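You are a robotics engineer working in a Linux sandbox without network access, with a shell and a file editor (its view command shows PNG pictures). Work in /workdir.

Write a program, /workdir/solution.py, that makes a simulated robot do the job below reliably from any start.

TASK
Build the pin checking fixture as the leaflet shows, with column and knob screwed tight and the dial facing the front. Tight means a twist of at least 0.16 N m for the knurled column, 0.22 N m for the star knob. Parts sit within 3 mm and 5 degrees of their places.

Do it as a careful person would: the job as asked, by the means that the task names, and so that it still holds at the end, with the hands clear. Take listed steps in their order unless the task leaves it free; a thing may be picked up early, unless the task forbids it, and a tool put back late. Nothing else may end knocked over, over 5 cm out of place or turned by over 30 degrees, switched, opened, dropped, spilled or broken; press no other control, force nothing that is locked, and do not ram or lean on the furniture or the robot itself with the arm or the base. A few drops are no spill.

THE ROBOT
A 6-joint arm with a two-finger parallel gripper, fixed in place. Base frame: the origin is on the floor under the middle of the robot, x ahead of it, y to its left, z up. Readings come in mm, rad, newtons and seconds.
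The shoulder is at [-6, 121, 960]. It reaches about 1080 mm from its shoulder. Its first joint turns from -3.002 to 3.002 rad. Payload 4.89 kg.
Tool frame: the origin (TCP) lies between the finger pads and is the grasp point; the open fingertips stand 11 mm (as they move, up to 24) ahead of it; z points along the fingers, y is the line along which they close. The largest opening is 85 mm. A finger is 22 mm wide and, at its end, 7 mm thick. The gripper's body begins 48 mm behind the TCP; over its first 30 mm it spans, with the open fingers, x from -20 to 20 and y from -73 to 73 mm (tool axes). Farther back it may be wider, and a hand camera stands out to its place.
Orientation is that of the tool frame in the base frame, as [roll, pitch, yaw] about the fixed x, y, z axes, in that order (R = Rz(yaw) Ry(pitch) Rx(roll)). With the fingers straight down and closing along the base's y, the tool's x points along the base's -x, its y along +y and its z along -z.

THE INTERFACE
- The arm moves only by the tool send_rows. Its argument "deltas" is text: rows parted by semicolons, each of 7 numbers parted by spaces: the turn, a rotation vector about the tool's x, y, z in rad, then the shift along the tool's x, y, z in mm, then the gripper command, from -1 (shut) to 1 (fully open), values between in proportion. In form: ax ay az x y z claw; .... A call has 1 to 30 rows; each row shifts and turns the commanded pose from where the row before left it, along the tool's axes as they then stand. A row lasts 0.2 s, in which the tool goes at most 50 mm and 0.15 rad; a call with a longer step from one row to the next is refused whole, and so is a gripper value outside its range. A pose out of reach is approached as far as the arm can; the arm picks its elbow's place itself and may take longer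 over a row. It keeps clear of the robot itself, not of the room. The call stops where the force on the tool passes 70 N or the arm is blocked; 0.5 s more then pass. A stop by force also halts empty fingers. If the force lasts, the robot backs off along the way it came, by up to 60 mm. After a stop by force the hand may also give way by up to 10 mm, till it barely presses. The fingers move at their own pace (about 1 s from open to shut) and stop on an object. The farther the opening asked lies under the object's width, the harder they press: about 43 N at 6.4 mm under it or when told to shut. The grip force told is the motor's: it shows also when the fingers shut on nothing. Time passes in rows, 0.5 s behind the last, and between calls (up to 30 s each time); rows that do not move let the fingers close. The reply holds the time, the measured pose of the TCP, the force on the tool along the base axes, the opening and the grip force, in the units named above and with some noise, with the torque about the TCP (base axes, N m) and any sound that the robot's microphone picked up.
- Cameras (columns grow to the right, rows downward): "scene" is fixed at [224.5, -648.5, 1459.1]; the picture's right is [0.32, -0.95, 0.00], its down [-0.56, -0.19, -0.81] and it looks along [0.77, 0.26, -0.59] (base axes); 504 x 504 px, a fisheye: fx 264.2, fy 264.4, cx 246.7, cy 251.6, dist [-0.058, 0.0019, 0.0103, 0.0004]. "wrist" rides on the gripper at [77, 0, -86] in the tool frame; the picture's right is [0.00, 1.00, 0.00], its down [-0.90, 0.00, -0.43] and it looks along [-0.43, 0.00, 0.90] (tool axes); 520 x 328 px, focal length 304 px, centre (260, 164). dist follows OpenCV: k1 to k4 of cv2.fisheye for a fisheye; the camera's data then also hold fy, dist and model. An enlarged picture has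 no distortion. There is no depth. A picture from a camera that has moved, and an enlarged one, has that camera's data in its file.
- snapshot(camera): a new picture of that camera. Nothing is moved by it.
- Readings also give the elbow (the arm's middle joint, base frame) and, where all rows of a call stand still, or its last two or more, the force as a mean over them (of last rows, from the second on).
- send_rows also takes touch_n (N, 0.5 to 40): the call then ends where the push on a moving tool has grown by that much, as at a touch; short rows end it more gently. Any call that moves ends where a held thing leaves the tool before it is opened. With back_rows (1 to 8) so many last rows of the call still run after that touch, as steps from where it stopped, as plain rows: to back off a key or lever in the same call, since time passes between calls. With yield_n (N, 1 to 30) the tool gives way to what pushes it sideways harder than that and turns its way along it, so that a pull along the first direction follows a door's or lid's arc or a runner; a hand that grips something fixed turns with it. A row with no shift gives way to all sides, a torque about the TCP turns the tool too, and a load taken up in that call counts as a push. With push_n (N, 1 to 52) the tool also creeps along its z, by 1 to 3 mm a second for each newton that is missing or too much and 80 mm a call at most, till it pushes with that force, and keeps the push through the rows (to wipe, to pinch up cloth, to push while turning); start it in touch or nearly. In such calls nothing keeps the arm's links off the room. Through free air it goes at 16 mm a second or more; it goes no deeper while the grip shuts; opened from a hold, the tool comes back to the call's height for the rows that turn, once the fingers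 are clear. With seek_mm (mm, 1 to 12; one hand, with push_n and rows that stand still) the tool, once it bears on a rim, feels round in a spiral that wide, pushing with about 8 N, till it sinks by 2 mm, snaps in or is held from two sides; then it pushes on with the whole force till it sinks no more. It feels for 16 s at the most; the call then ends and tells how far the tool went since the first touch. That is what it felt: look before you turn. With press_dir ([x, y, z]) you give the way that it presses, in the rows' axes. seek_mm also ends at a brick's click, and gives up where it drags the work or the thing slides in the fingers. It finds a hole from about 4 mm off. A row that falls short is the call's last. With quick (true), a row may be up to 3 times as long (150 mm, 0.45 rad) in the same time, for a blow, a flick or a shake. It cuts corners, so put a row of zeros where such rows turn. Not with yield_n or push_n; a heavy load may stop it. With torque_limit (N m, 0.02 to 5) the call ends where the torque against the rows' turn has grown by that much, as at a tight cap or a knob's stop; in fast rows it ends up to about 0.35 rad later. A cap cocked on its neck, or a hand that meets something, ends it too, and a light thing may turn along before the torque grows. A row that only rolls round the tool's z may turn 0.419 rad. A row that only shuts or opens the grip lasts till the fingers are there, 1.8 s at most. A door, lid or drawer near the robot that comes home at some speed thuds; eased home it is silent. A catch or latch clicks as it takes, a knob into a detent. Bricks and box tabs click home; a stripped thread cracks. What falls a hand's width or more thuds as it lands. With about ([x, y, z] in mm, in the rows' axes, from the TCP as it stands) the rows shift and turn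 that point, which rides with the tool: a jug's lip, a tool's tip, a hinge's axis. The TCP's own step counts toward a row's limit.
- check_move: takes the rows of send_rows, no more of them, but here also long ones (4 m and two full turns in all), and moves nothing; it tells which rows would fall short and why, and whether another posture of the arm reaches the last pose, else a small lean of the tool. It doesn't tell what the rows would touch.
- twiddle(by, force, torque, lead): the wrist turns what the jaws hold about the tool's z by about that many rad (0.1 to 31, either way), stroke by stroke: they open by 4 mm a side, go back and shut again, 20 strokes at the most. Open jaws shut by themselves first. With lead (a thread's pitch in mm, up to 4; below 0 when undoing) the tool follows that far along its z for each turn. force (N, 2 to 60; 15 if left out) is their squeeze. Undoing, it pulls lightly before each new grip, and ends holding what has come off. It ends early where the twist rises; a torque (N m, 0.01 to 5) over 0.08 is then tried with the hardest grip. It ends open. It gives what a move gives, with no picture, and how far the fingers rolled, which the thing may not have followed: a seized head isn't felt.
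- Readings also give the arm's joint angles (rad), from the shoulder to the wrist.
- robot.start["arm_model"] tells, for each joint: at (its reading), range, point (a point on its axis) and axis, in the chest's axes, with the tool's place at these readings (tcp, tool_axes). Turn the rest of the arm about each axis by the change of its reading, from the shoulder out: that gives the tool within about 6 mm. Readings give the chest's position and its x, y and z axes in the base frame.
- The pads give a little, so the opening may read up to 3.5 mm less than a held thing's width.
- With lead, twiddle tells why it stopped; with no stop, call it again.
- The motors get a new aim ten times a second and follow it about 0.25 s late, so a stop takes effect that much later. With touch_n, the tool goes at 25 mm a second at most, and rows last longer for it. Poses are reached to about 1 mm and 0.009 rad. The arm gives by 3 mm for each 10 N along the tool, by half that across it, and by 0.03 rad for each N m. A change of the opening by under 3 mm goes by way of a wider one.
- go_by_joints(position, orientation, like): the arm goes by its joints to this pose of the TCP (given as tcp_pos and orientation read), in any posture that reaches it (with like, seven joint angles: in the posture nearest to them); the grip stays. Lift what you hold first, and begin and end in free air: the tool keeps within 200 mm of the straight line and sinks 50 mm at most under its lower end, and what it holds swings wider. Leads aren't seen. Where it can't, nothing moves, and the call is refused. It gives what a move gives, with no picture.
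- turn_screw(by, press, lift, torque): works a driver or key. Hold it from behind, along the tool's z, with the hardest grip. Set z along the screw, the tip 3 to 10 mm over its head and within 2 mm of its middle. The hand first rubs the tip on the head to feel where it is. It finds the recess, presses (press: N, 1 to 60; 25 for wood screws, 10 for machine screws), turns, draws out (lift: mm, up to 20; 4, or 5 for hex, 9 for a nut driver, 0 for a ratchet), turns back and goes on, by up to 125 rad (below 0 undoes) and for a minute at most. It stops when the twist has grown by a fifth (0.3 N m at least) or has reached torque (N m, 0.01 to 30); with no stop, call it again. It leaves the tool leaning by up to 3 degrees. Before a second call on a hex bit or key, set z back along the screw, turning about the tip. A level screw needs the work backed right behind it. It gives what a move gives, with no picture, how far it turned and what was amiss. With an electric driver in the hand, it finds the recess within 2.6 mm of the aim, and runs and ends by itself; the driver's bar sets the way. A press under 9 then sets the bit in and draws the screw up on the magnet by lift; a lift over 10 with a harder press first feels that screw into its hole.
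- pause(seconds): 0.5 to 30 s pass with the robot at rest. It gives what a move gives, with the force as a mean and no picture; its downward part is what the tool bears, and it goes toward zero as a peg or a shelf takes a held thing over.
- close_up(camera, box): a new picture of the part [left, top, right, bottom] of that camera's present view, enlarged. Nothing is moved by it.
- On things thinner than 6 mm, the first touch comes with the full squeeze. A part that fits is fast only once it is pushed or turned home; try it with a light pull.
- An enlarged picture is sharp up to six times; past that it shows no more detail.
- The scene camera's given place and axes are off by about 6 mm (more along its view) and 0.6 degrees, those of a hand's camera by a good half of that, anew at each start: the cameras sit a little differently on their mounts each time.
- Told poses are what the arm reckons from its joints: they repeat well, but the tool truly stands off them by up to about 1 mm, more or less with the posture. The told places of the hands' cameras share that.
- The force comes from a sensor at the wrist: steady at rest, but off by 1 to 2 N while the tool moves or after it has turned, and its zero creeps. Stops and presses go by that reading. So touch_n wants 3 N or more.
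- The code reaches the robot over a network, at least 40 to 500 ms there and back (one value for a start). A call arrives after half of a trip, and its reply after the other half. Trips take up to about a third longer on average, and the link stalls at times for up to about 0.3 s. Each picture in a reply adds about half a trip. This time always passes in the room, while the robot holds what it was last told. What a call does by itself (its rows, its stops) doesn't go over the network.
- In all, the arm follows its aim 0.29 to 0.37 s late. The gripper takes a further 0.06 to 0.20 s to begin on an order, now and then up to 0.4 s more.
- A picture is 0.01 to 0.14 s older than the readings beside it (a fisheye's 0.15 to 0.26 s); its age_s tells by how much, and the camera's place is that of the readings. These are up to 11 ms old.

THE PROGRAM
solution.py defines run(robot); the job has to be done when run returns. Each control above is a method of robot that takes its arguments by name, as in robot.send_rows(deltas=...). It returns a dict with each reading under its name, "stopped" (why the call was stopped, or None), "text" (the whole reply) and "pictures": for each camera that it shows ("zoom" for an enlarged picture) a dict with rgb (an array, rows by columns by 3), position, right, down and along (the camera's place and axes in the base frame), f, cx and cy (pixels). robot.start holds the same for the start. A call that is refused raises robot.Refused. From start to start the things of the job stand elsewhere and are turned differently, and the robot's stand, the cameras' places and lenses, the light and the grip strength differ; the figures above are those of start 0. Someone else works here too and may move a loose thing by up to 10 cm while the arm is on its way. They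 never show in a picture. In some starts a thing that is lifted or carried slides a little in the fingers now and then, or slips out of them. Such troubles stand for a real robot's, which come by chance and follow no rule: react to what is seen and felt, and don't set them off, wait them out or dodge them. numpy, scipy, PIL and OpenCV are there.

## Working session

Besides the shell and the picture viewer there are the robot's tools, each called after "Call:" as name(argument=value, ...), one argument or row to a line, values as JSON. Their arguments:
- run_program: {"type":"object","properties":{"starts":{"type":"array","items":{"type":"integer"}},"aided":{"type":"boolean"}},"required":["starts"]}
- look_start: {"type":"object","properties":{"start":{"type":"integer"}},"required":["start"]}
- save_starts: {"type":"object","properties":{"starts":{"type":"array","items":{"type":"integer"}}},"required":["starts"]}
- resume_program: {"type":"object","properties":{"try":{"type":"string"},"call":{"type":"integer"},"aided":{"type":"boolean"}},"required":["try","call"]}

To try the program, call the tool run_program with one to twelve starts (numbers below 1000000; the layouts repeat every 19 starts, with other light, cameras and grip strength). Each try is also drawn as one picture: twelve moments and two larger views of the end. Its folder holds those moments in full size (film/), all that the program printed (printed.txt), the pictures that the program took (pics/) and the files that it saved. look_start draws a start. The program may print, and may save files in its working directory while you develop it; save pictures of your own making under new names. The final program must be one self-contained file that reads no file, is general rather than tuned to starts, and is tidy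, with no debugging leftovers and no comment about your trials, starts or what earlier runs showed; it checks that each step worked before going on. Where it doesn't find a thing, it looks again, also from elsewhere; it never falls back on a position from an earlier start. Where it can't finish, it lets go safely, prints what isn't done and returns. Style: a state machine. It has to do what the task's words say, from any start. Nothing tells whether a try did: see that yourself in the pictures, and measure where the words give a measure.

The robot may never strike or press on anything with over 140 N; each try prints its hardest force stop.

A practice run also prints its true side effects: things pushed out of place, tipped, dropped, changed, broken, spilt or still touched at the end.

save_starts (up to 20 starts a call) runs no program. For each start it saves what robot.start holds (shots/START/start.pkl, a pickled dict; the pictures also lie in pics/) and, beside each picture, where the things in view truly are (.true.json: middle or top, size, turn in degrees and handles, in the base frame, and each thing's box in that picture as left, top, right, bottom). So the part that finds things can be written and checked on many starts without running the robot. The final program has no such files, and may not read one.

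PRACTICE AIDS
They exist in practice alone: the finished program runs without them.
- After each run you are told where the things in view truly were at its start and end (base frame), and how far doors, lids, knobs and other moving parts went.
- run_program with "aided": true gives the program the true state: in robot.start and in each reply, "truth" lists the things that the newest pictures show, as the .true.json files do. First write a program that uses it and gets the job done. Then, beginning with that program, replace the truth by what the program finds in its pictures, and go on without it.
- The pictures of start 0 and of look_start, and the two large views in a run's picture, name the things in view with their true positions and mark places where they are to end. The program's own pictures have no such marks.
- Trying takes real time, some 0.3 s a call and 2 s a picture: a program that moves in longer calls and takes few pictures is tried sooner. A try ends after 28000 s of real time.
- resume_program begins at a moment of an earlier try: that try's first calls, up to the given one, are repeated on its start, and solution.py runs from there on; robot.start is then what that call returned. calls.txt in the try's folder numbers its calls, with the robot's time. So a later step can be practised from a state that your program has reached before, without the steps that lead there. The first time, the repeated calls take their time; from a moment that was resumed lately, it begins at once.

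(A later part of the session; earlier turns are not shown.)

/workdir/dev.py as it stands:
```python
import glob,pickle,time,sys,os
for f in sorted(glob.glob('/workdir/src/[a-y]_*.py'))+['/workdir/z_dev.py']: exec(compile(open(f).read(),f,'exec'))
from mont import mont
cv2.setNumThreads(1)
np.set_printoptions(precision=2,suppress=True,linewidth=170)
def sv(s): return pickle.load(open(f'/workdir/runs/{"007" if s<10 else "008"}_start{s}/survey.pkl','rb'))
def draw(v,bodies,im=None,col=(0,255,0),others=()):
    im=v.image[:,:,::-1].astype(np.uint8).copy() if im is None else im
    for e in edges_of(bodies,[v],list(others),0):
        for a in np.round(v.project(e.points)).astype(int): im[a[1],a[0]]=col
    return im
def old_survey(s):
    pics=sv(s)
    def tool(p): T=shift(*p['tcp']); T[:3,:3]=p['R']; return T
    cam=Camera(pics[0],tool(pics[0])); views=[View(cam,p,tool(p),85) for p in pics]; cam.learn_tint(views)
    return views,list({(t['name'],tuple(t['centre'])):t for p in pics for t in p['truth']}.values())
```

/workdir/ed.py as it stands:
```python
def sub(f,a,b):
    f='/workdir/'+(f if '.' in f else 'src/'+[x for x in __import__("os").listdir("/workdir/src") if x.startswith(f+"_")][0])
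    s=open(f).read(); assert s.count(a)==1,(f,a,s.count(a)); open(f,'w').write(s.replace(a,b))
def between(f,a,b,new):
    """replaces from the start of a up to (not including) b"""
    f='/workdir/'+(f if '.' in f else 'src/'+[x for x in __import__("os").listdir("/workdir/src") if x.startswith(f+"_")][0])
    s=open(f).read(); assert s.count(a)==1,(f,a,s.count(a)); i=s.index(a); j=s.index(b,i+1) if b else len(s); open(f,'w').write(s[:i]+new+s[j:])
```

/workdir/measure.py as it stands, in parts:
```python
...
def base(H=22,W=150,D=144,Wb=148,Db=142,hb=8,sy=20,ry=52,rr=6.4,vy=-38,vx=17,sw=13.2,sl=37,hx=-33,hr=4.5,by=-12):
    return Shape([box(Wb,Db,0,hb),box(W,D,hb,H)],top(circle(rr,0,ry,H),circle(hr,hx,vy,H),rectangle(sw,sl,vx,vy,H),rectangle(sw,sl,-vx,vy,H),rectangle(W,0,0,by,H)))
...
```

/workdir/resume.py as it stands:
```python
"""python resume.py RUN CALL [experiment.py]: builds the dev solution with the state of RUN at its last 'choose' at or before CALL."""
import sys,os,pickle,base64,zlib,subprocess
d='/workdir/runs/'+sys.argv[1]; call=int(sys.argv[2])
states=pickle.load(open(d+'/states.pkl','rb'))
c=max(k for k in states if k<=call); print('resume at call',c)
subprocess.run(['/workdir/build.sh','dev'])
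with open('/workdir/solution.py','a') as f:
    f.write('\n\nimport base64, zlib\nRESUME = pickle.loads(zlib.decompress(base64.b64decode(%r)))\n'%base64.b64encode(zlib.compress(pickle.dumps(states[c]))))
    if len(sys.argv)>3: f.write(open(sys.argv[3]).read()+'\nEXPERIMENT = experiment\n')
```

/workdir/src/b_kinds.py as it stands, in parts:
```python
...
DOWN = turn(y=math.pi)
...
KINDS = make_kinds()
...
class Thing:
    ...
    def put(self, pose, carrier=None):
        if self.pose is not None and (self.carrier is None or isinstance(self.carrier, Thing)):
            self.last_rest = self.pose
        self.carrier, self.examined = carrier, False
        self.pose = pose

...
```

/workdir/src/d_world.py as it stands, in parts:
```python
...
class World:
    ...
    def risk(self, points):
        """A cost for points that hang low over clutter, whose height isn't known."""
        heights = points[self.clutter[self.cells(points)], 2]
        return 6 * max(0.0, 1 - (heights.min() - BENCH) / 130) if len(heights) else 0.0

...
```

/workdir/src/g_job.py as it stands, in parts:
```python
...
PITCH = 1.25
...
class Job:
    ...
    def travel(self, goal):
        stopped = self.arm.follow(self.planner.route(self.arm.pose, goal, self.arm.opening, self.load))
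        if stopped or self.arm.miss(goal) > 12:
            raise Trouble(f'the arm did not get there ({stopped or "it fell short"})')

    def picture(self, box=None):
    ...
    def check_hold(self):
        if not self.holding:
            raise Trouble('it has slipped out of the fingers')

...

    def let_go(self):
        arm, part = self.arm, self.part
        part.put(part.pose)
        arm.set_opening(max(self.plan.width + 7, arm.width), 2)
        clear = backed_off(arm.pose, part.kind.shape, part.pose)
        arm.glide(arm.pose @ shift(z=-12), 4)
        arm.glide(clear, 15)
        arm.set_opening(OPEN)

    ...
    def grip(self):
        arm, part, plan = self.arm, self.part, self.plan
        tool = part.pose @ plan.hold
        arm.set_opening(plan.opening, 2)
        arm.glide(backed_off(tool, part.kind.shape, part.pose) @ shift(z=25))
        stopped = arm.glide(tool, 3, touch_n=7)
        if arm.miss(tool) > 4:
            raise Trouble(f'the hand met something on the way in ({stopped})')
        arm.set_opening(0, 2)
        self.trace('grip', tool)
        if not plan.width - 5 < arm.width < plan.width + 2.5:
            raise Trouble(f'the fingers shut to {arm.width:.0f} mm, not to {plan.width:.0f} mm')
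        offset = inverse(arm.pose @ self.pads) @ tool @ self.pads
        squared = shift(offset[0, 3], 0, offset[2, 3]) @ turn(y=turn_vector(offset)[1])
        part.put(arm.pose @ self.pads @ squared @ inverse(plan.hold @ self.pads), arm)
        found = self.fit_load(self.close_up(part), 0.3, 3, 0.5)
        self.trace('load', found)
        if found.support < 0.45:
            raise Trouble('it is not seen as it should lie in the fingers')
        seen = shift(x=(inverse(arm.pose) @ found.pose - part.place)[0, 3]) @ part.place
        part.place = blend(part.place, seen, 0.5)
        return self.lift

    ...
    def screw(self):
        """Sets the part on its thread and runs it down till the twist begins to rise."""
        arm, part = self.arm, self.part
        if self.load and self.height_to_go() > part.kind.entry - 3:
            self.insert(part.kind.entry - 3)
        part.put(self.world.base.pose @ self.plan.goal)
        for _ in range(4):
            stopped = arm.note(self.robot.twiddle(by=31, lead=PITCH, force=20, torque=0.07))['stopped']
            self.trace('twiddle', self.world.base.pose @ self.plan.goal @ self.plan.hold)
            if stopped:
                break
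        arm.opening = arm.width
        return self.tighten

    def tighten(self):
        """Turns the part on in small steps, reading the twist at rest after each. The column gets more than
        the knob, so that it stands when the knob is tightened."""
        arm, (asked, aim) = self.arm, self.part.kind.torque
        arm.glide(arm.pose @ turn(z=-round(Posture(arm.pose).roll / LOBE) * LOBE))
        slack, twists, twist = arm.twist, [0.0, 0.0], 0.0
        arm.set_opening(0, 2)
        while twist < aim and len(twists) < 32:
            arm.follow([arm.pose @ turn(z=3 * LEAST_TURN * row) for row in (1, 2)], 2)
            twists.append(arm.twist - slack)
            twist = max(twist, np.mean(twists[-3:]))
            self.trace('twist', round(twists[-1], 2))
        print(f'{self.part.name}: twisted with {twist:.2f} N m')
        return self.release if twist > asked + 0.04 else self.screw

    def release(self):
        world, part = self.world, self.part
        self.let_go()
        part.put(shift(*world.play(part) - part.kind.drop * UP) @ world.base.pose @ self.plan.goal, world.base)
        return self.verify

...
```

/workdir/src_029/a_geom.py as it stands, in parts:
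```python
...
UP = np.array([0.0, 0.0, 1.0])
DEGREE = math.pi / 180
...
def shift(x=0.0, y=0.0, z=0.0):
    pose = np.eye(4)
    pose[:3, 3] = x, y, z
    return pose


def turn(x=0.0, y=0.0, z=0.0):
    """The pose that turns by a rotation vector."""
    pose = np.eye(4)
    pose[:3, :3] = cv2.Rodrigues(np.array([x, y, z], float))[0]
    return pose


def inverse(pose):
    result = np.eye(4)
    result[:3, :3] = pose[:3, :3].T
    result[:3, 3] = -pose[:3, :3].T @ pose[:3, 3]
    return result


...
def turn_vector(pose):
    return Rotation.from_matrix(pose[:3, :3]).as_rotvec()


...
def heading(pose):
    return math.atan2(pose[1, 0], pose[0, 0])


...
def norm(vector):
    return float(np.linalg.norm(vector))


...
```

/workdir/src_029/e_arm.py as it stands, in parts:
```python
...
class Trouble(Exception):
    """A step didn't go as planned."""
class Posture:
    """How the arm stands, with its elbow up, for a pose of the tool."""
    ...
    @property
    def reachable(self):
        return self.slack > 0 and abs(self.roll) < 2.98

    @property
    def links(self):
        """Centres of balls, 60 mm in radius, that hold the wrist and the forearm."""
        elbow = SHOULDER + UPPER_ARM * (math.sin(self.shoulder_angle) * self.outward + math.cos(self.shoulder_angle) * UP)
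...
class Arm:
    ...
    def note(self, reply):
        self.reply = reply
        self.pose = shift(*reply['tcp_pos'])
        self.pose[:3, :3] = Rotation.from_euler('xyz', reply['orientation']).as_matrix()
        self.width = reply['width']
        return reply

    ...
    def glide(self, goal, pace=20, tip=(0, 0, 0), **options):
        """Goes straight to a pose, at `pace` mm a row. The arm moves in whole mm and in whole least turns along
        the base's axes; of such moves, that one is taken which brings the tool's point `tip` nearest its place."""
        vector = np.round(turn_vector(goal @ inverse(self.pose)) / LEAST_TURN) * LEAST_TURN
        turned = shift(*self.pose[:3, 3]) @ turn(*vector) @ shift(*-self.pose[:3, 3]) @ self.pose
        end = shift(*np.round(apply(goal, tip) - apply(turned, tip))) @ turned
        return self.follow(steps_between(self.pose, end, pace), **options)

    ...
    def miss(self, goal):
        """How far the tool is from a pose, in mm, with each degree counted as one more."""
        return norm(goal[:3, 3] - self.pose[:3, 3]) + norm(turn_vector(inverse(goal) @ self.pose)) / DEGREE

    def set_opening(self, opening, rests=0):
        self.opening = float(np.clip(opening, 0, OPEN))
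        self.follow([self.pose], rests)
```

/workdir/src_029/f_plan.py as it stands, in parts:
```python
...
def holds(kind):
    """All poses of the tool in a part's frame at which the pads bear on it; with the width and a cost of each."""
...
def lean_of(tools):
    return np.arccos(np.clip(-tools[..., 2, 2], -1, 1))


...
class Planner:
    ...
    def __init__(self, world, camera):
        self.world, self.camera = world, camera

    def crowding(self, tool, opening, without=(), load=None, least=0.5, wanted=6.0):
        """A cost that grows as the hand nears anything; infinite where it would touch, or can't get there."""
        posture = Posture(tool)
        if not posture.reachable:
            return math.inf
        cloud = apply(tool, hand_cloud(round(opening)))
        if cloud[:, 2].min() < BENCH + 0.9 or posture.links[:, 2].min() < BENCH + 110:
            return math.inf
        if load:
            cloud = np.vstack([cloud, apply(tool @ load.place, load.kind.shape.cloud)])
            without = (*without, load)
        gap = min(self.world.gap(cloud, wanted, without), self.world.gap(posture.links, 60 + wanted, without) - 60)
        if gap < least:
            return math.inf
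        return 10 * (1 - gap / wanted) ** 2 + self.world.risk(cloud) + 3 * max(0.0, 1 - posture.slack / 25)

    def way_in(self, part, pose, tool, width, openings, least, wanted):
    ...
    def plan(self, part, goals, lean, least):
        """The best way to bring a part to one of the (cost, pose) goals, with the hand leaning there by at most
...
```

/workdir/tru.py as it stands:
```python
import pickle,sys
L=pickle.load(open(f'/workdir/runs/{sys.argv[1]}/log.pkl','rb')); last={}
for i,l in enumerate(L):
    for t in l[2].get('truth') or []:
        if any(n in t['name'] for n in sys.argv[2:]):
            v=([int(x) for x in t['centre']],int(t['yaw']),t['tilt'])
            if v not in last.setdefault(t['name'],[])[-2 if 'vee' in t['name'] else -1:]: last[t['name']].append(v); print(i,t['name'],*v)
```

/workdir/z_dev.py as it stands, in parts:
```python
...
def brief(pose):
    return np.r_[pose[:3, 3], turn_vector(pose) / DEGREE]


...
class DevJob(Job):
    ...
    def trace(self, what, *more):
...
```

```bash
cd /workdir; cat t_rest.py; sed -n 120,220p z_dev.py; cat build.sh; cat ev.py | head -60
```

```text
"""re-orientation plans for all rests and some odd poses"""
from dev import *
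from multiprocessing import Pool
def one(s):
    pics=sv(s); st=pickle.load(open(f'shots/{s}/start.pkl','rb'))
    class R: start=st
    job=Job(R); w=job.world
    truth=list({(t['name'],tuple(t['centre'])):t for p in pics for t in p['truth']}.values())
    for th in w.things:
        c=[t for t in truth if t['name']==NAMES.get(th.name,th.name)]
        if c and not th.carrier: th.pose=truth_pose(th,c[0]); truth.remove(c[0])
    views,_=old_survey(s); w.map_bench(views); w.overview=views; w.find_leaflet(); w.mark_clutter()
    out=[]; rng=np.random.default_rng(s)
    for p in w.parts:
        extra={'dial gauge':[resting(p.kind.shape,turn(y=QUARTER))],'gauge arm':[resting(p.kind.shape,turn(y=-QUARTER)),resting(p.kind.shape,DOWN)],'knurled column':[resting(p.kind.shape,turn(x=-78*DEGREE))],
               'star knob':[resting(p.kind.shape,turn(x=50*DEGREE))],'brass bush':[resting(p.kind.shape,turn(x=70*DEGREE))],'reference pin':[resting(p.kind.shape,np.eye(4))]}.get(p.name,[])
        if p.name!='right vee block' and os.environ.get('P','') in p.name:
          for k,rest in enumerate(p.kind.rests+extra):
            if k==0 and p.name not in('reference pin','guide rod'): continue
            p.put(None); spot=w.free_spots(p)[0]; p.put(shift(*spot)@turn(z=rng.uniform(-3,3))@rest); seq=[]; t0=time.time()
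            for step in range(5):
                pl=job.planner.plan_fitting(p) or job.planner.plan_moving(p)
                if not pl: seq.append('NONE'); break
                l=lean_of(p.pose@pl.hold)/DEGREE
                if pl.fitting: seq.append('F%.0f/%.0f'%(l,lean_of(w.base.pose@pl.goal@pl.hold)/DEGREE)); break
                seq.append('m%.0f/%.0f'%(l,lean_of(pl.goal@pl.hold)/DEGREE)); p.put(pl.goal if min(abs(pl.goal[2,:3]-r[2,:3]).sum() for r in p.kind.rests)<.01 else shift(*pl.goal[:2,3],BENCH)@p.kind.rests[0])
            out.append('%s%d:%s(%.0fs)'%(p.name.split()[-1],k,'>'.join(seq),time.time()-t0))
        p.put(w.base.pose@p.seat,w.base)
    return '%d '%s+' '.join(out)
with Pool(2) as p:
    for r in p.imap(one,[int(a) for a in sys.argv[1:]] or range(19)): print(r,flush=True)
            p = self.plan
            print('   plan', self.part.name, 'FIT' if p.fitting else 'MOVE', 'w', p.width, 'open', p.opening, 'lean pick %.0f' % (lean_of(self.part.pose @ p.hold) / DEGREE),
                  'tips', apply(p.hold, [0, 0, finger_reach(p.width)]).round(1), 'goal', brief(p.goal).round(0))
        return result

    def use_truth(self):
        truth = {(t['name'], tuple(t['centre'])): t for _, _, r in self.robot.log for t in r.get('truth') or []}
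        truth = list(truth.values())
        for thing in self.world.things if truth else ():
            if thing.carrier:
                continue
            if thing is self.world.leaflet:
                print('   leaflet', None if thing.pose is None else brief(thing.pose)[[0, 1, 5]], [t['centre'] for t in truth if t['name'] == 'leaflet'][:1])
                continue
            c = [t for t in truth if t['name'] == NAMES.get(thing.name, thing.name)]
            if not c:
                print('   no truth for', thing.name)
                continue
            t = min(c, key=lambda t: norm(thing.middle - t['centre'])) if thing.pose is not None else c[0]
            truth.remove(t)
            if thing.pose is None or norm(thing.middle - t['centre']) > 6:
                print('   WRONG', thing.name, None if thing.pose is None else thing.middle, t['centre'])

    def trace(self, what, *more):
        arm, out = self.arm, []
        for m in more:
            if isinstance(m, Match):
                part = next((t for t in more if isinstance(t, Thing)), self.part)
                old = self.world.base.pose if what == 'base' else part.pose
                frame = arm.pose if what == 'load' else self.world.base.pose if what in ('verify', 'inspect') else np.eye(4)
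                d = np.r_[frame[:3, :3].T @ (m.pose[:3, 3] - old[:3, 3]), frame[:3, :3].T @ turn_vector(m.pose @ inverse(old)) / DEGREE]
                out.append('s=%.2f seen=%.2f ' % (m.support, m.seen) + (str(brief(m.pose)[[0, 1, 2, 5]]) if what == 'base' else str(d)))
            elif what == 'examine' and isinstance(m, np.ndarray):
                mid = apply(m, self.part.kind.shape.middle)
                out.append('%s tilt %.0f' % (mid.round(), math.degrees(math.acos(np.clip(m[2, 2], -1, 1)))))
                T = [t for _, _, r in self.robot.log for t in r.get('truth') or [] if t['name'] == NAMES.get(self.part.name, self.part.name)][-2:]
                if T:
                    t = min(T, key=lambda t: norm(mid - t['centre']))
                    out.append('TRUE d=%.1f tilt %d' % (norm(mid - t['centre']), t['tilt']))
            elif isinstance(m, np.ndarray) and m.ndim == 2:
                out.append('off %s F %s w %.1f %s' % (np.r_[arm.pose[:3, 3] - m[:3, 3], turn_vector(arm.pose @ inverse(m)) / DEGREE],
                                                   np.array(arm.reply.get('mean force', arm.reply['wrist_force'])), arm.width, (arm.reply['stopped'] or '').split('; the comm')[0].replace('the force on the tool changed by as much as was asked', 'touch')))
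                extra = [l for l in arm.reply['text'].split('\n') if ':' not in l or l.split(':')[0] not in arm.reply]
                out.append(' '.join(extra)[:300] if what == 'twiddle' else '')
            else:
                out.append(m.name if isinstance(m, Thing) else str(m))
        if what == 'calibration':
            out.append(str(brief(self.camera.correction)))
        print('  ', what, *out)


def run(robot):
    import sys
    robot = Recorder(robot)
    job = DevJob(robot)
    out, sys.stdout = sys.stdout, open('trace.txt', 'w')
    try:
        job.run()
    except Exception:
        print(traceback.format_exc())
    finally:
        pickle.dump(robot.log, open('log.pkl', 'wb'))
        pickle.dump(job.states, open('states.pkl', 'wb'))
        sys.stdout.close()
        sys.stdout = out
#!/bin/bash
# ./build.sh [dev]
cd /workdir
if [ "$1" = dev ]; then cat src/[a-y]_*.py z_dev.py > solution.py; else cat src/[a-y]_*.py | grep -v 'self\.trace(' > solution.py; fi
python -c "import ast;ast.parse(open('solution.py').read())"
"""python ev.py RUN..: last true poses (aided logs) against the seats"""
import pickle,sys,math,numpy as np
SE={'end stop':(-32.5,-38,776),'reference pin':(0,-38,785.3),'knurled column':(0,20,807.5),'guide rod':(0,52,790.5),'height sleeve':(0,20,804),'gauge arm':(0,6.8,821),'thick washer':(0,20,832.5),'star knob':(0,20,849.7),'brass bush':(0,-38,826.5),'dial gauge':(0,-38,848.5)}
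for run in sys.argv[1:]:
    L=pickle.load(open(f'/workdir/runs/{run}/log.pkl','rb')); last={}; vees=[]
    for l in L:
        T=l[2].get('truth') or []
        for t in T: last[t['name']]=t
        v=[t for t in T if t['name']=='vee block']
        if len(v)==2: vees=v
    b=last['fixture base']; a=math.radians(b['yaw']); R=np.array([[math.cos(a),math.sin(a)],[-math.sin(a),math.cos(a)]]); out=[]
    for t in vees+[last[n] for n in SE if n in last]:
        p=np.r_[R@(np.array(t['centre'][:2])-b['centre'][:2]),t['centre'][2]]
        s=SE.get(t['name']) or (math.copysign(17,p[0]),-38,771); d=np.linalg.norm(p-s)
        tilt=min(t['tilt'],180-t['tilt']) if t['name'].split()[-1] in('rod','sleeve','washer','arm') else abs(t['tilt']-90) if 'pin' in t['name'] else t['tilt']
        dy=(t['yaw']-b['yaw']+180)%360-180
        yaw=abs(dy) if t['name'] in('gauge arm','dial gauge') else min(abs(dy),180-abs(dy)) if 'vee' in t['name'] else 0
        if d>1.8 or max(tilt,yaw)>=2: out.append('%s d%.1f t%d y%d%s'%(t['name'].split()[-1],d,tilt,yaw,' BAD' if d>3 or math.hypot(tilt,yaw)>5 else ''))
    print(run,'FAIL' if any('BAD' in o for o in out) else 'ok  ','; '.join(out)[:150],'|',open(f'/workdir/runs/{run}/trace.txt').read().strip().split('\n')[-1][:60])
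```

```bash
cd /workdir; cp -r src src_033; grep -n "def all_round" -A4 src/a_geom.py; grep -n "def heading" -A4 src/a_geom.py; cat > /tmp/e1.py <<'EOF'
from ed import sub, between
sub('e', '''    def reachable(self):
        return self.slack > 0 and abs(self.roll) < 2.98
''', '''    def reachable(self):
        """Whether the arm gets there. A hand that points along the wrist's offset brings its camera near the arm."""
        across = self.pose[:3, 2] @ self.sideways
        camera_clear = abs(across) < 0.87 and (across > -0.82 or -1.4 < self.roll < 0.25)
        return self.slack > 0 and abs(self.roll) < 2.98 and camera_clear
''')
sub('f', '''        self.world, self.camera = world, camera

''', '''        self.world, self.camera = world, camera
        self.shunned = []       # poses of the tool at which something went wrong

    def mishaps_near(self, tool):
        return sum(norm(tool[:3, 3] - pose[:3, 3]) < 80 and angle_of(inverse(pose) @ tool) < 20 * DEGREE
                   for pose in self.shunned)

''')
sub('f', '''        posture = Posture(tool)
        if not posture.reachable:
            return math.inf
''', '''        posture, mishaps = Posture(tool), self.mishaps_near(tool)
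        if not posture.reachable or mishaps > 3:
            return math.inf
''')
sub('f', '''        return 10 * (1 - gap / wanted) ** 2 + self.world.risk(cloud) + 3 * max(0.0, 1 - posture.slack / 25)
''', '''        awkward = 3 * max(0.0, 1 - posture.slack / 25) + 12 * max(0, mishaps - 1)
        return 10 * (1 - gap / wanted) ** 2 + self.world.risk(cloud) + awkward
''')
sub('g', '''        if stopped or self.arm.miss(goal) > 12:
''', '''        if stopped or self.arm.miss(goal) > 12:
            self.planner.shunned.append(goal)
''')
sub('g', '''        if arm.miss(tool) > 4:
''', '''        if arm.miss(tool) > 4:
            self.planner.shunned.append(tool)
''')
sub('g', '''        if not plan.width - 5 < arm.width < plan.width + 2.5:
''', '''        if not plan.width - 5 < arm.width < plan.width + 2.5:
            self.planner.shunned.append(tool)
''')
sub('g', '''    def let_go(self):
''', '''    def square_up(self, highest):
        """Brings the hand onto the axis of a part that stands on its thread, if it is askew, or too high or low."""
        arm, spot = self.arm, (self.part.pose @ self.plan.hold)[:3, 3]
        x, y, height = arm.pose[:3, 3] - spot
        if math.hypot(x, y) > 2 or lean_of(arm.pose) > 2.2 * DEGREE or not -2 < height < highest:
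            arm.set_opening(self.plan.width + 15, 2)
            arm.glide(shift(*spot + 3 * UP) @ turn(z=heading(arm.pose @ DOWN)) @ DOWN, 2, touch_n=10)
            self.trace('squared up', self.part.pose @ self.plan.hold)

    def let_go(self):
''')
between('g', '''        part.put(self.world.base.pose @ self.plan.goal)
        for _ in range(4):''', '''    def tighten(self):''', '''        part.put(self.world.base.pose @ self.plan.goal)
        self.plan.hold, self.plan.width, _ = (usual for usual, *_ in holds(part.kind))
        self.square_up(11)
        for _ in range(4):
            stopped = arm.note(self.robot.twiddle(by=31, lead=PITCH, force=20, torque=0.07))['stopped']
            self.trace('twiddle', self.world.base.pose @ self.plan.goal @ self.plan.hold)
            arm.opening = arm.width
            self.check_hold()
            self.square_up(5)
            if stopped:
                break
        return self.tighten

''')
sub('g', '''        arm.set_opening(0, 2)
        while twist < aim''', '''        arm.set_opening(0, 2)
        self.check_hold()
        while twist < aim''')
sub('g', '''        return self.release if twist > asked + 0.04 else self.screw
''', '''        if twist < asked + 0.04:
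            raise Trouble('it is not tight yet')
        return self.release
''')
sub('g', '''        world, part = self.world, self.part
        self.let_go()
''', '''        world, part = self.world, self.part
        self.planner.shunned.clear()
        self.let_go()
''')
EOF
python /tmp/e1.py; sed -n 1,75p src/a_geom.py; grep -n "norm(turn_vector" src/*.py
```

```text
74:def all_round(count):
75-    return [wrap(2 * math.pi * k / count) for k in range(count)]
76-
77-
78-def circle(radius, x=0.0, y=0.0, z=0.0):
58:def heading(pose):
59-    return math.atan2(pose[1, 0], pose[0, 0])
60-
61-
62-def wrap(angle):
import collections
import functools
import itertools
import math
from dataclasses import dataclass, field

import cv2
import numpy as np
from scipy.ndimage import uniform_filter
from scipy.optimize import least_squares
from scipy.spatial import ConvexHull
from scipy.spatial.transform import Rotation

BENCH = 740.0
UP = np.array([0.0, 0.0, 1.0])
DEGREE = math.pi / 180
QUARTER = math.pi / 2


# ---------------------------------------------------------------- poses and shapes (mm, rad)

def shift(x=0.0, y=0.0, z=0.0):
    pose = np.eye(4)
    pose[:3, 3] = x, y, z
    return pose


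def turn(x=0.0, y=0.0, z=0.0):
    """The pose that turns by a rotation vector."""
    pose = np.eye(4)
    pose[:3, :3] = cv2.Rodrigues(np.array([x, y, z], float))[0]
    return pose


def inverse(pose):
    result = np.eye(4)
    result[:3, :3] = pose[:3, :3].T
    result[:3, 3] = -pose[:3, :3].T @ pose[:3, 3]
    return result


def apply(pose, points):
    return np.asarray(points, float) @ pose[:3, :3].T + pose[:3, 3]


def turn_vector(pose):
    return Rotation.from_matrix(pose[:3, :3]).as_rotvec()


def blend(old, new, weight):
    """A weighted mean of two estimates of a pose; the new one alone if they don't agree."""
    change = inverse(old) @ new
    if norm(change[:3, 3]) > 1.3 or norm(turn_vector(change)) > 0.7 * DEGREE:
        return new
    return old @ shift(*change[:3, 3] * weight) @ turn(*turn_vector(change) * weight)


def heading(pose):
    return math.atan2(pose[1, 0], pose[0, 0])


def wrap(angle):
    return (angle + math.pi) % (2 * math.pi) - math.pi


def norm(vector):
    return float(np.linalg.norm(vector))


def angle_between(a, b):
    return math.acos(np.clip(np.dot(a, b) / norm(a) / norm(b), -1, 1))


def all_round(count):
    return [wrap(2 * math.pi * k / count) for k in range(count)]
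src/a_geom.py:53:    if norm(change[:3, 3]) > 1.3 or norm(turn_vector(change)) > 0.7 * DEGREE:
src/e_arm.py:134:        return norm(goal[:3, 3] - self.pose[:3, 3]) + norm(turn_vector(inverse(goal) @ self.pose)) / DEGREE
src/g_job.py:360:        as_planned = norm(turn_vector(inverse(part.pose) @ found.pose)) < 15 * DEGREE
```

```bash
cd /workdir; cat > /tmp/e2.py <<'EOF'
from ed import sub, between
sub('a', '''def blend(old, new, weight):''', '''def angle_apart(a, b):
    return norm(turn_vector(inverse(a) @ b))


def blend(old, new, weight):''')
sub('a', "or norm(turn_vector(change)) > 0.7 * DEGREE", "or angle_apart(old, new) > 0.7 * DEGREE")
sub('e', "norm(turn_vector(inverse(goal) @ self.pose)) / DEGREE", "angle_apart(goal, self.pose) / DEGREE")
sub('g', "norm(turn_vector(inverse(part.pose) @ found.pose)) < 15", "angle_apart(part.pose, found.pose) < 15")
sub('f', "angle_of(inverse(pose) @ tool)", "angle_apart(pose, tool)")
EOF
PYTHONPATH=. python /tmp/e2.py; grep -n "square_up" src/g_job.py; python resume.py 033_start109 357; cat > /tmp/t.py <<'EOF'
from dev import *
for n in ('knob','column'):
    h=holds(KINDS[n]); print(n, brief(h[0][0]), h[1][0], h[2][0], [usual for usual,*_ in h][1:])
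EOF
PYTHONPATH=. python /tmp/t.py
```

```text
194:    def square_up(self, highest):
426:        self.square_up(11)
432:            self.square_up(5)
resume at call 357Traceback (most recent call last):
  File "/tmp/t.py", line 1, in <module>
    from dev import *
  File "/workdir/dev.py", line 2, in <module>
    for f in sorted(glob.glob('/workdir/src/[a-y]_*.py'))+['/workdir/z_dev.py']: exec(compile(open(f).read(),f,'exec'))
                                                                                 ~~~~^^^^^^^^^^^^^^^^^^^^^^^^^^^^^^^^^^
  File "/workdir/src/a_geom.py", line 7, in <module>
    import cv2
ModuleNotFoundError: No module named 'cv2'
```

```bash
cd /workdir; echo $PYTHONPATH; python /tmp/t.py; grep -n "angle_apart" src/*.py | wc -l; tail -c 300 solution.py | cut -c1-100
```

```text
knob [ -0.     0.    33.18   0.   180.     0.  ] 35.5 0.0 [np.float64(35.5), np.float64(0.0)]
column [ -0.     0.    41.01   0.   180.     0.  ] 26 0.0 [np.int64(26), np.float64(0.0)]
5
2TOAIH5BbUPEsRw6NUBV9ZciQc/3nwBPCgzoE2c04Zy/OOVvSx6rp9EdAcu/bBP5f5pp/BDumkhSIaj3pO7GXY0R12aatg2kMMO5
```

Call:
resume_program(
  try="033_start109",
  call=357,
  aided=true,
)

```text
start 109: the program ran to its end; ended at 1308 s after 204 calls; force stops 0; side effects: none; picture: runs/034_start109/film.png
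truly, at the start (base frame, mm): fixture base middle [597.0, 211.0, 759.0], turned 112.0 degrees; vee block middle [583.0, 72.0, 753.0], turned 125.0 degrees; vee block middle [780.0, 276.0, 753.0], turned 36.0 degrees; reference pin middle [655.0, 502.0, 763.0], turned -36.0 degrees; end stop middle [543.0, -23.0, 764.0], turned -98.0 degrees; guide rod middle [810.0, 57.0, 788.0], turned -82.0 degrees; height sleeve middle [881.0, 240.0, 750.0], turned -87.0 degrees; gauge arm middle [698.0, 16.0, 747.0], turned -21.0 degrees; thick washer middle [860.0, 371.0, 744.0], turned -124.0 degrees; brass bush middle [695.0, -29.0, 765.0], turned 145.0 degrees; dial gauge middle [817.0, -210.0, 750.0], turned 117.0 degrees; knurled column middle [661.0, 341.0, 783.0], turned -72.0 degrees; star knob middle [729.0, 390.0, 752.0], turned 67.0 degrees; pin cradle middle [655.0, 502.0, 750.0], turned -126.0 degrees
truly, at the end (base frame, mm): fixture base middle [597.0, 210.0, 759.0], turned 112.0 degrees; vee block middle [638.0, 209.0, 771.0], turned 112.0 degrees; reference pin middle [632.0, 225.0, 785.0], turned -158.0 degrees; end stop middle [644.0, 194.0, 776.0], turned -59.0 degrees; guide rod middle [549.0, 191.0, 790.0], turned 38.0 degrees; height sleeve middle [579.0, 203.0, 804.0], turned 23.0 degrees; gauge arm middle [591.0, 208.0, 821.0], turned 111.0 degrees; thick washer middle [578.0, 203.0, 833.0], turned -131.0 degrees; dial gauge middle [632.0, 224.0, 848.0], turned 112.0 degrees; knurled column middle [578.0, 203.0, 808.0], turned 41.0 degrees; star knob middle [578.0, 203.0, 850.0], turned 89.0 degrees; parts block middle [821.0, -22.0, 767.0], turned -82.0 degrees; pin cradle middle [655.0, 502.0, 750.0], turned -126.0 degrees
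```

```bash
cd /workdir; grep -v "^   twist" runs/034_start109/trace.txt | cut -c1-170 | head -60; cat runs/034_start109/printed.txt; python resume.py 033_start98 424
```

```text
>> <lambda>  call 2 t=728
>> choose  call 2 t=728
>> locate star knob call 2 t=728
>> prepare star knob call 4 t=731
   plan star knob FIT w 35.5 open 51.5 lean pick 0 tips [-0. -0. 10.] goal [ -0.  20.  97.   0.   0. 120.]
>> aim star knob call 4 t=731
   aim s=0.84 seen=1.00 [ 0.3  -0.26  0.47 -0.    0.   -0.14]
>> grip star knob call 8 t=737
   grip off [ 0.75 -0.12 -0.35 -0.22  0.1  -0.24] F [ 0.5   0.72 -0.36] w 0.0  
star knob, grip: the fingers shut to 0 mm, not to 36 mm
>> recover star knob call 12 t=748
>> choose star knob call 15 t=754
>> locate star knob call 15 t=754
>> prepare star knob call 17 t=758
   plan star knob FIT w 35.5 open 51.5 lean pick 0 tips [ 0.  0. 10.] goal [ -0.  20.  97.  -0.   0. -60.]
>> aim star knob call 17 t=758
   aim s=0.86 seen=1.00 [-0.43 -0.1   0.66 -0.   -0.    0.31]
>> grip star knob call 21 t=765
   grip off [ 0.11  0.4   0.96 -0.03 -0.09  0.23] F [ 0.22 -0.61 -0.02] w 33.5  
   load s=0.80 seen=0.63 [-0.02  0.24 -0.04 -0.   -0.02 -0.04]
>> lift star knob call 26 t=775
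>> carry star knob call 27 t=777
   base s=0.88 seen=0.92 [596.39 210.86 740.2  112.25]
   load s=0.38 seen=0.63 [-0.82  0.23 -0.08  0.    0.02 -0.03]
   load s=0.80 seen=0.70 [ 1.01  0.14  9.2   0.08  2.23 -0.24] diff 7.2
   base s=0.87 seen=0.91 [596.8  210.74 740.23 112.26]
>> screw star knob call 32 t=782
   hover off [ 0.34 -0.24 15.83  0.11 -0.08  0.19] F [-1.75  0.99 -0.91] w 34.0  
   touch off [ 0.04 -0.24  8.03 -0.04 -0.01  0.19] F [0.1 0.3 0.2] w 34.0 stopped in row 11: touch 
   squared up off [-0.58 -0.21  3.31 -0.02 -0.21 60.06] F [ 0.1  0.3 -0.6] w 50.8  
   twiddle off [  0.12  -0.21   0.71   0.76  -0.46 160.33] F [10.75 -8.3   6.01] w 50.8  
   twiddle off [  0.72   0.09  -0.29   0.87  -0.58 160.27] F [10.8  -8.89  5.88] w 50.8  
   twiddle off [  0.42  -0.31  -0.19   0.43   1.26 -53.17] F [ 5.07 -4.1   2.63] w 51.2 the twist at the wrist rose to the torque asked for 
>> tighten star knob call 40 t=964
star knob: twisted with 0.28 N m
>> release star knob call 52 t=983
>> verify star knob call 56 t=990
   base s=0.75 seen=1.00 [596.6  210.62 740.26 112.01]
   verify s=0.93 seen=0.74 [ 0.36  0.02  0.43 -2.84 -0.7  -0.27] gauge arm misfit 0.4 mm 0.5 up 1.2 deg
   verify s=0.88 seen=1.00 [  0.    -0.04   0.65   0.1    0.18 -22.76] star knob misfit 0.1 mm 0.6 up 0.2 deg
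>> choose star knob call 62 t=995
>> locate brass bush call 62 t=995
>> choose brass bush call 64 t=1000
>> hunt brass bush call 64 t=1000
   lead 0.39 [642.22 187.54 778.75]
   lead 0.39 [642.22 187.54 778.75]
>> examine brass bush call 74 t=1022
   examine 0.89 [581. 333. 751.] tilt 180 TRUE d=0.3 tilt 180
>> choose brass bush call 80 t=1037
>> prepare brass bush call 80 t=1037
   plan brass bush MOVE w 12 open 28 lean pick 30 tips [-0.  -2.7  8.8] goal [ 598. -252.  750.  -42. -101.  101.]
>> aim brass bush call 80 t=1037
   aim s=1.00 seen=1.00 [0.18 0.16 0.58 0.   0.   1.09]
>> grip brass bush call 84 t=1048
   grip off [ 1.   -0.35  0.21  0.09 -0.18 -0.2 ] F [ 0.5  -0.13  0.21] w 12.0  
   load s=0.92 seen=0.55 [-0.49 -0.12 -0.09  0.04 -0.08 -0.02]
>> lift brass bush call 89 t=1059
>> set_down brass bush call 90 t=1061
   load s=0.94 seen=0.55 [-0.28 -0.09 -0.09  0.05 -0.12 -0.03]
   load s=0.97 seen=0.55 [-0.03 -0.1  -0.32  0.05 -1.28 -0.04] diff 0.4
resume at call 424
```

```bash
cd /workdir; python tru.py 033_start109 "brass bush" | head -20; grep -n "bush" runs/033_start109/trace.txt | head -20 | cut -c1-200
```

```text
0 brass bush [695, -29, 765] 145 0
282 brass bush [695, -29, 791] 145 0
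283 brass bush [625, 236, 905] -83 0
284 brass bush [626, 236, 905] -83 0
285 brass bush [626, 236, 892] -83 0
288 brass bush [625, 236, 879] -83 0
289 brass bush [625, 236, 878] -83 0
290 brass bush [625, 236, 854] -83 0
291 brass bush [626, 236, 840] -83 0
293 brass bush [626, 237, 837] -83 3
310 brass bush [581, 333, 751] 124 180
975:Not done: star knob, brass bush, dial gauge
```

Call:
resume_program(
  try="033_start98",
  call=424,
  aided=true,
)

```text
start 98: the program ran to its end; ended at 1257 s after 53 calls; force stops 0; side effects: none; picture: runs/035_start98/film.png
truly, at the start (base frame, mm): fixture base middle [566.0, 21.0, 759.0], turned 30.0 degrees; vee block middle [702.0, 440.0, 753.0], turned 53.0 degrees; vee block middle [531.0, 463.0, 753.0], turned 93.0 degrees; end stop middle [754.0, 280.0, 764.0], turned 42.0 degrees; guide rod middle [723.0, 88.0, 788.0], turned -92.0 degrees; height sleeve middle [652.0, 388.0, 750.0], turned -34.0 degrees; gauge arm middle [884.0, -51.0, 747.0], turned -171.0 degrees; brass bush middle [449.0, 157.0, 751.0], turned 152.0 degrees; dial gauge middle [629.0, 280.0, 750.0], turned 33.0 degrees; knurled column middle [663.0, 494.0, 783.0], turned 32.0 degrees; star knob middle [660.0, 576.0, 752.0], turned -54.0 degrees; pin cradle middle [517.0, 554.0, 750.0], turned -117.0 degrees
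truly, at the end (base frame, mm): fixture base middle [566.0, 22.0, 759.0], turned 30.0 degrees; vee block middle [570.0, -20.0, 771.0], turned 30.0 degrees; vee block middle [600.0, -3.0, 771.0], turned 30.0 degrees; reference pin middle [586.0, -11.0, 785.0], turned -60.0 degrees; end stop middle [557.0, -27.0, 776.0], turned 68.0 degrees; guide rod middle [540.0, 66.0, 790.0], turned -57.0 degrees; height sleeve middle [556.0, 39.0, 804.0], turned 28.0 degrees; gauge arm middle [563.0, 27.0, 821.0], turned 31.0 degrees; thick washer middle [556.0, 39.0, 833.0], turned 7.0 degrees; brass bush middle [585.0, -11.0, 826.0], turned -179.0 degrees; dial gauge middle [585.0, -12.0, 848.0], turned 30.0 degrees; knurled column middle [556.0, 39.0, 808.0], turned 64.0 degrees; star knob middle [556.0, 39.0, 850.0], turned 66.0 degrees; parts block middle [721.0, 8.0, 767.0], turned -91.0 degrees
```

```bash
cd /workdir; awk '/call 2[5-9][0-9] /{f=1} /call 357/{f=0} f' runs/033_start109/trace.txt | cut -c1-190; cat runs/035_start98/trace.txt | cut -c1-170
```

```text
>> seat height sleeve call 251 t=541
   hover off [-0.83  0.31 59.21 -0.14 -0.18 -0.19] F [-4.9  4.5 -3.6] w 24.0  
   touch off [-0.23  0.01 35.51 -0.25 -0.22 -0.19] F [ 2.   0.5 -1.7] w 24.0 stopped in row 5: touch 
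   touch off [ 0.47  0.11  0.61 -0.29 -0.12 -0.19] F [-0.4  0.9  0.3] w 24.0 stopped in row 19: touch 
   load s=0.98 seen=0.25 [-0.01  0.21 -0.    0.02  0.   -0.  ]
   load s=1.00 seen=0.38 [-0.07  0.28  0.08  0.1  -0.05  0.01] diff 0.3
>> release height sleeve call 260 t=566
>> verify height sleeve call 264 t=573
   base s=0.92 seen=1.00 [596.77 210.79 740.47 112.02]
   verify s=0.99 seen=0.88 [-0.08 -0.1   1.47  0.1   0.04  0.29] height sleeve misfit 0.1 mm 1.5 up 0.1 deg
   IN-HAND error (tool frame) [ 0.35  0.32 -1.09] tilt 0.3
>> choose height sleeve call 270 t=578
>> locate gauge arm call 270 t=578
>> prepare gauge arm call 272 t=584
   plan gauge arm FIT w 28 open 44 lean pick 0 tips [ 0.  -0.   2.5] goal [ 0.  7. 74.  0.  0.  0.]
>> aim gauge arm call 272 t=584
   aim s=0.94 seen=0.96 [ 0.23  0.37  0.16 -0.   -0.   -0.05]
>> grip gauge arm call 276 t=590
   grip off [-0.09  0.22  0.17 -0.14  0.27  0.01] F [0.2  0.41 0.16] w 28.0  
   load s=0.92 seen=0.77 [-0.28  0.18  0.08  0.01  0.1  -0.08]
>> lift gauge arm call 281 t=600
>> carry gauge arm call 282 t=602
   base s=0.93 seen=0.65 [596.76 210.81 740.47 111.97]
   load s=0.81 seen=0.81 [-0.12  0.24  0.08  0.    0.11 -0.1 ]
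   load s=0.81 seen=0.82 [-0.03  0.23  0.2   0.01  0.3  -0.09] diff 0.4
   base s=0.99 seen=0.65 [596.95 210.72 740.42 112.  ]
>> seat gauge arm call 287 t=610
   hover off [-0.15 -0.07 38.52 -0.01 -0.19 -0.2 ] F [-6.3  5.2 -5.4] w 28.0  
   touch off [-0.05  0.03  0.12 -0.16 -0.13 -0.2 ] F [0.1 0.2 0.5] w 28.0 stopped in row 23: touch 
   load s=0.73 seen=0.70 [ 0.25  0.24  0.06  0.    0.01 -0.12]
   load s=0.78 seen=0.70 [-0.14  0.2   0.63  0.   -0.37 -0.15] diff 0.4
>> release gauge arm call 292 t=625
>> verify gauge arm call 296 t=632
   base s=0.86 seen=0.89 [597.04 210.97 740.05 112.03]
   verify s=0.86 seen=0.90 [-0.71  0.28  0.5   3.39  3.49  0.24] gauge arm misfit 0.3 mm 2.2 up 4.9 deg
gauge arm: it sits 2.2 mm and 4.9 degrees off its place
   IN-HAND error (tool frame) [ 0.02 -0.54  0.02] tilt 4.8
>> choose gauge arm call 302 t=637
>> prepare gauge arm call 302 t=637
   plan gauge arm FIT w 28 open 44 lean pick 5 tips [ 0. -4.  4.] goal [-0.  7. 74.  0.  0.  0.]
>> aim gauge arm call 302 t=637
   aim s=0.83 seen=0.89 [-0.05 -0.23 -0.24 -0.   -0.   -0.  ]
>> grip gauge arm call 306 t=645
   grip off [ 0.03  0.49  0.46 -0.11  0.18  0.17] F [ 0.51 -1.89  0.4 ] w 28.0  
   load s=0.77 seen=0.80 [-0.04  0.1  -0.03 -0.01 -0.1  -0.34]
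>> lift gauge arm call 311 t=655
>> seat gauge arm call 311 t=655
   hover off [-0.18 -0.36  1.08  0.04 -0.32 -0.11] F [ 1.13 -1.7   0.28] w 28.0  
   touch off [-0.08 -0.46  1.08  0.05 -0.2  -0.11] F [ 0.4 -0.5  0.9] w 28.0 stopped in row 5: touch 
   load s=0.75 seen=0.77 [ 0.05  0.14  0.02  0.   -0.24 -0.29]
   load s=0.95 seen=0.76 [-0.42  0.11  1.33 -0.02 -2.11 -0.35] diff 1.2
>> release gauge arm call 315 t=659
>> verify gauge arm call 319 t=666
   base s=0.85 seen=0.89 [596.96 210.75 740.11 112.  ]
   verify s=0.95 seen=0.89 [-0.49  0.24  0.37  3.23  1.77 -0.21] gauge arm misfit 0.6 mm 2.2 up 3.7 deg
   IN-HAND error (tool frame) [ 0.66 -0.36 -0.7 ] tilt 5.8
>> choose gauge arm call 325 t=670
>> locate thick washer call 325 t=670
>> prepare thick washer call 327 t=675
   plan thick washer FIT w 26 open 42 lean pick 0 tips [0. 0. 3.] goal [  -0.   20.   88.    0.   -0. -120.]
>> aim thick washer call 327 t=675
   aim s=0.99 seen=1.00 [ 0.08 -0.2   0.67 -0.    0.   -0.42]
>> grip thick washer call 331 t=684
   grip off [-0.2   0.1   0.03  0.01 -0.39  0.18] F [ 0.23  0.41 -0.19] w 25.2  
   load s=0.94 seen=0.70 [-0.3   0.26  0.15 -0.    0.21 -0.01]
>> lift thick washer call 336 t=694
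>> carry thick washer call 337 t=697
   base s=0.93 seen=0.69 [596.58 210.63 740.14 112.24]
   load s=1.00 seen=0.70 [-0.15  0.26  0.12  0.01  0.18 -0.  ]
   load s=1.00 seen=0.69 [ 0.    0.28 -0.04 -0.02  0.81  0.01] diff 0.3
   base s=0.93 seen=0.68 [596.89 210.84 740.2  112.12]
>> seat thick washer call 342 t=702
   hover off [-0.58 -0.15 24.41  0.2   0.37  0.02] F [1.  0.1 0. ] w 25.2  
   touch off [ 0.02 -0.45  0.81  0.2   0.37  0.02] F [0.3 0.2 0.4] w 25.2 stopped in row 5: touch 
   load s=0.97 seen=0.59 [-0.1   0.26  0.11  0.01  0.17 -0.01]
   load s=0.98 seen=0.58 [ 0.14  0.27 -0.11  0.01  1.3   0.  ] diff 0.3
>> release thick washer call 347 t=714
>> verify thick washer call 351 t=721
   base s=0.85 seen=0.97 [596.93 210.69 740.18 112.01]
   verify s=0.95 seen=1.00 [-0.18  0.14  0.89  0.85  0.52  0.18] thick washer misfit 0.2 mm 0.9 up 1.0 deg
   IN-HAND error (tool frame) [-0.14 -0.02 -0.11] tilt 1.0
>> <lambda>  call 2 t=1127
>> choose  call 2 t=1127
>> locate dial gauge call 2 t=1127
>> prepare dial gauge call 4 t=1131
   plan dial gauge FIT w 56 open 72 lean pick 60 tips [ -2.7  -1.5 -10. ] goal [  0. -38. 129.   0.   0.   0.]
>> aim dial gauge call 4 t=1131
   aim s=0.50 seen=1.00 [ 0.06  0.76 -0.23 -0.    0.   -0.07]
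>> examine dial gauge call 8 t=1140
   examine 0.94 [704. 220. 750.] tilt 90 TRUE d=0.3 tilt 90
>> choose dial gauge call 15 t=1161
>> prepare dial gauge call 15 t=1161
   plan dial gauge FIT w 56 open 72 lean pick 60 tips [ -2.7  -1.5 -10. ] goal [  0. -38. 129.   0.   0.   0.]
>> aim dial gauge call 15 t=1161
   aim s=0.87 seen=1.00 [-0.17  0.18 -0.05  0.    0.   -0.27]
>> grip dial gauge call 19 t=1173
   grip off [ 0.09 -0.19  0.59 -0.2   0.25 -0.11] F [-0.83  0.22  0.43] w 55.3  
   load s=0.93 seen=0.90 [-0.09  0.17 -0.13  0.1   0.06 -0.02]
>> lift dial gauge call 24 t=1185
>> carry dial gauge call 25 t=1188
   base s=0.88 seen=0.82 [565.74  21.65 739.73  30.4 ]
   load s=0.99 seen=0.90 [-0.1   0.2  -0.14 -0.04 -0.01  0.08]
   load s=0.99 seen=0.90 [ 0.04  0.19 -0.3  -0.05 -0.12  0.09] diff 0.4
   base s=0.88 seen=0.81 [566.16  21.46 739.71  30.33]
>> seat dial gauge call 30 t=1197
   hover off [ 0.09 -0.   49.04  0.32  0.09  0.23] F [-0.9 -5.7  0.2] w 55.3  
   touch off [-0.91 -0.2  -0.46  0.43  0.13  0.23] F [0.1 1.1 0.6] w 55.3 stopped in row 6: touch 
   load s=0.98 seen=0.79 [-0.04  0.19 -0.15 -0.02  0.03  0.09]
   load s=0.98 seen=0.79 [ 0.06  0.19 -0.29 -0.02 -0.03  0.09] diff 0.4
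>> release dial gauge call 36 t=1218
>> verify dial gauge call 40 t=1226
   base s=0.88 seen=1.00 [565.91  21.48 739.71  30.36]
   verify s=0.79 seen=0.97 [-0.66  0.23 -0.59 -0.07  0.48 -0.09] dial gauge misfit 0.6 mm 0.6 up 0.5 deg
   IN-HAND error (tool frame) [ 0.24 -0.15  0.13] tilt 0.8
>> choose dial gauge call 46 t=1233
>> inspect dial gauge call 46 t=1233
   base s=0.86 seen=1.00 [565.65  21.64 739.73  30.42]
   inspect s=0.95 seen=0.41 [-0.17  0.08  0.01 -0.01 -0.03 -0.06] left vee block
   inspect s=0.90 seen=0.45 [-0.09  0.01 -0.17 -0.   -0.02 -0.09] right vee block
   inspect s=0.97 seen=0.97 [ 0.05 -0.04 -0.23  0.06  0.02  0.  ] end stop
   inspect s=0.69 seen=0.61 [-0.07  0.02  0.1  -0.    0.01 -0.06] reference pin
   inspect s=0.71 seen=0.33 [0.   0.09 0.01 0.02 0.   0.  ] knurled column
   inspect s=0.77 seen=0.34 [-0.09  0.04  0.04 -0.02 -0.06 -0.  ] guide rod
   inspect s=1.00 seen=0.26 [ 0.03 -0.07  0.09 -0.   -0.    0.  ] height sleeve
   inspect s=0.93 seen=0.55 [-0.09 -0.09  0.58  0.01  0.   -0.01] gauge arm
   inspect s=0.82 seen=0.37 [ 0.22  0.02  0.03  0.   -0.   -0.  ] thick washer
   inspect s=0.91 seen=1.00 [ 0.13  0.13 -0.1   0.01 -0.06  0.12] star knob
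   inspect s=0.80 seen=0.20 [-0.11  0.07  0.11 -0.   -0.    0.  ] brass bush
   inspect s=0.86 seen=0.92 [ 0.08 -0.1  -0.12  0.03 -0.03  0.11] dial gauge
>> finish dial gauge call 52 t=1253
The fixture is built.
```

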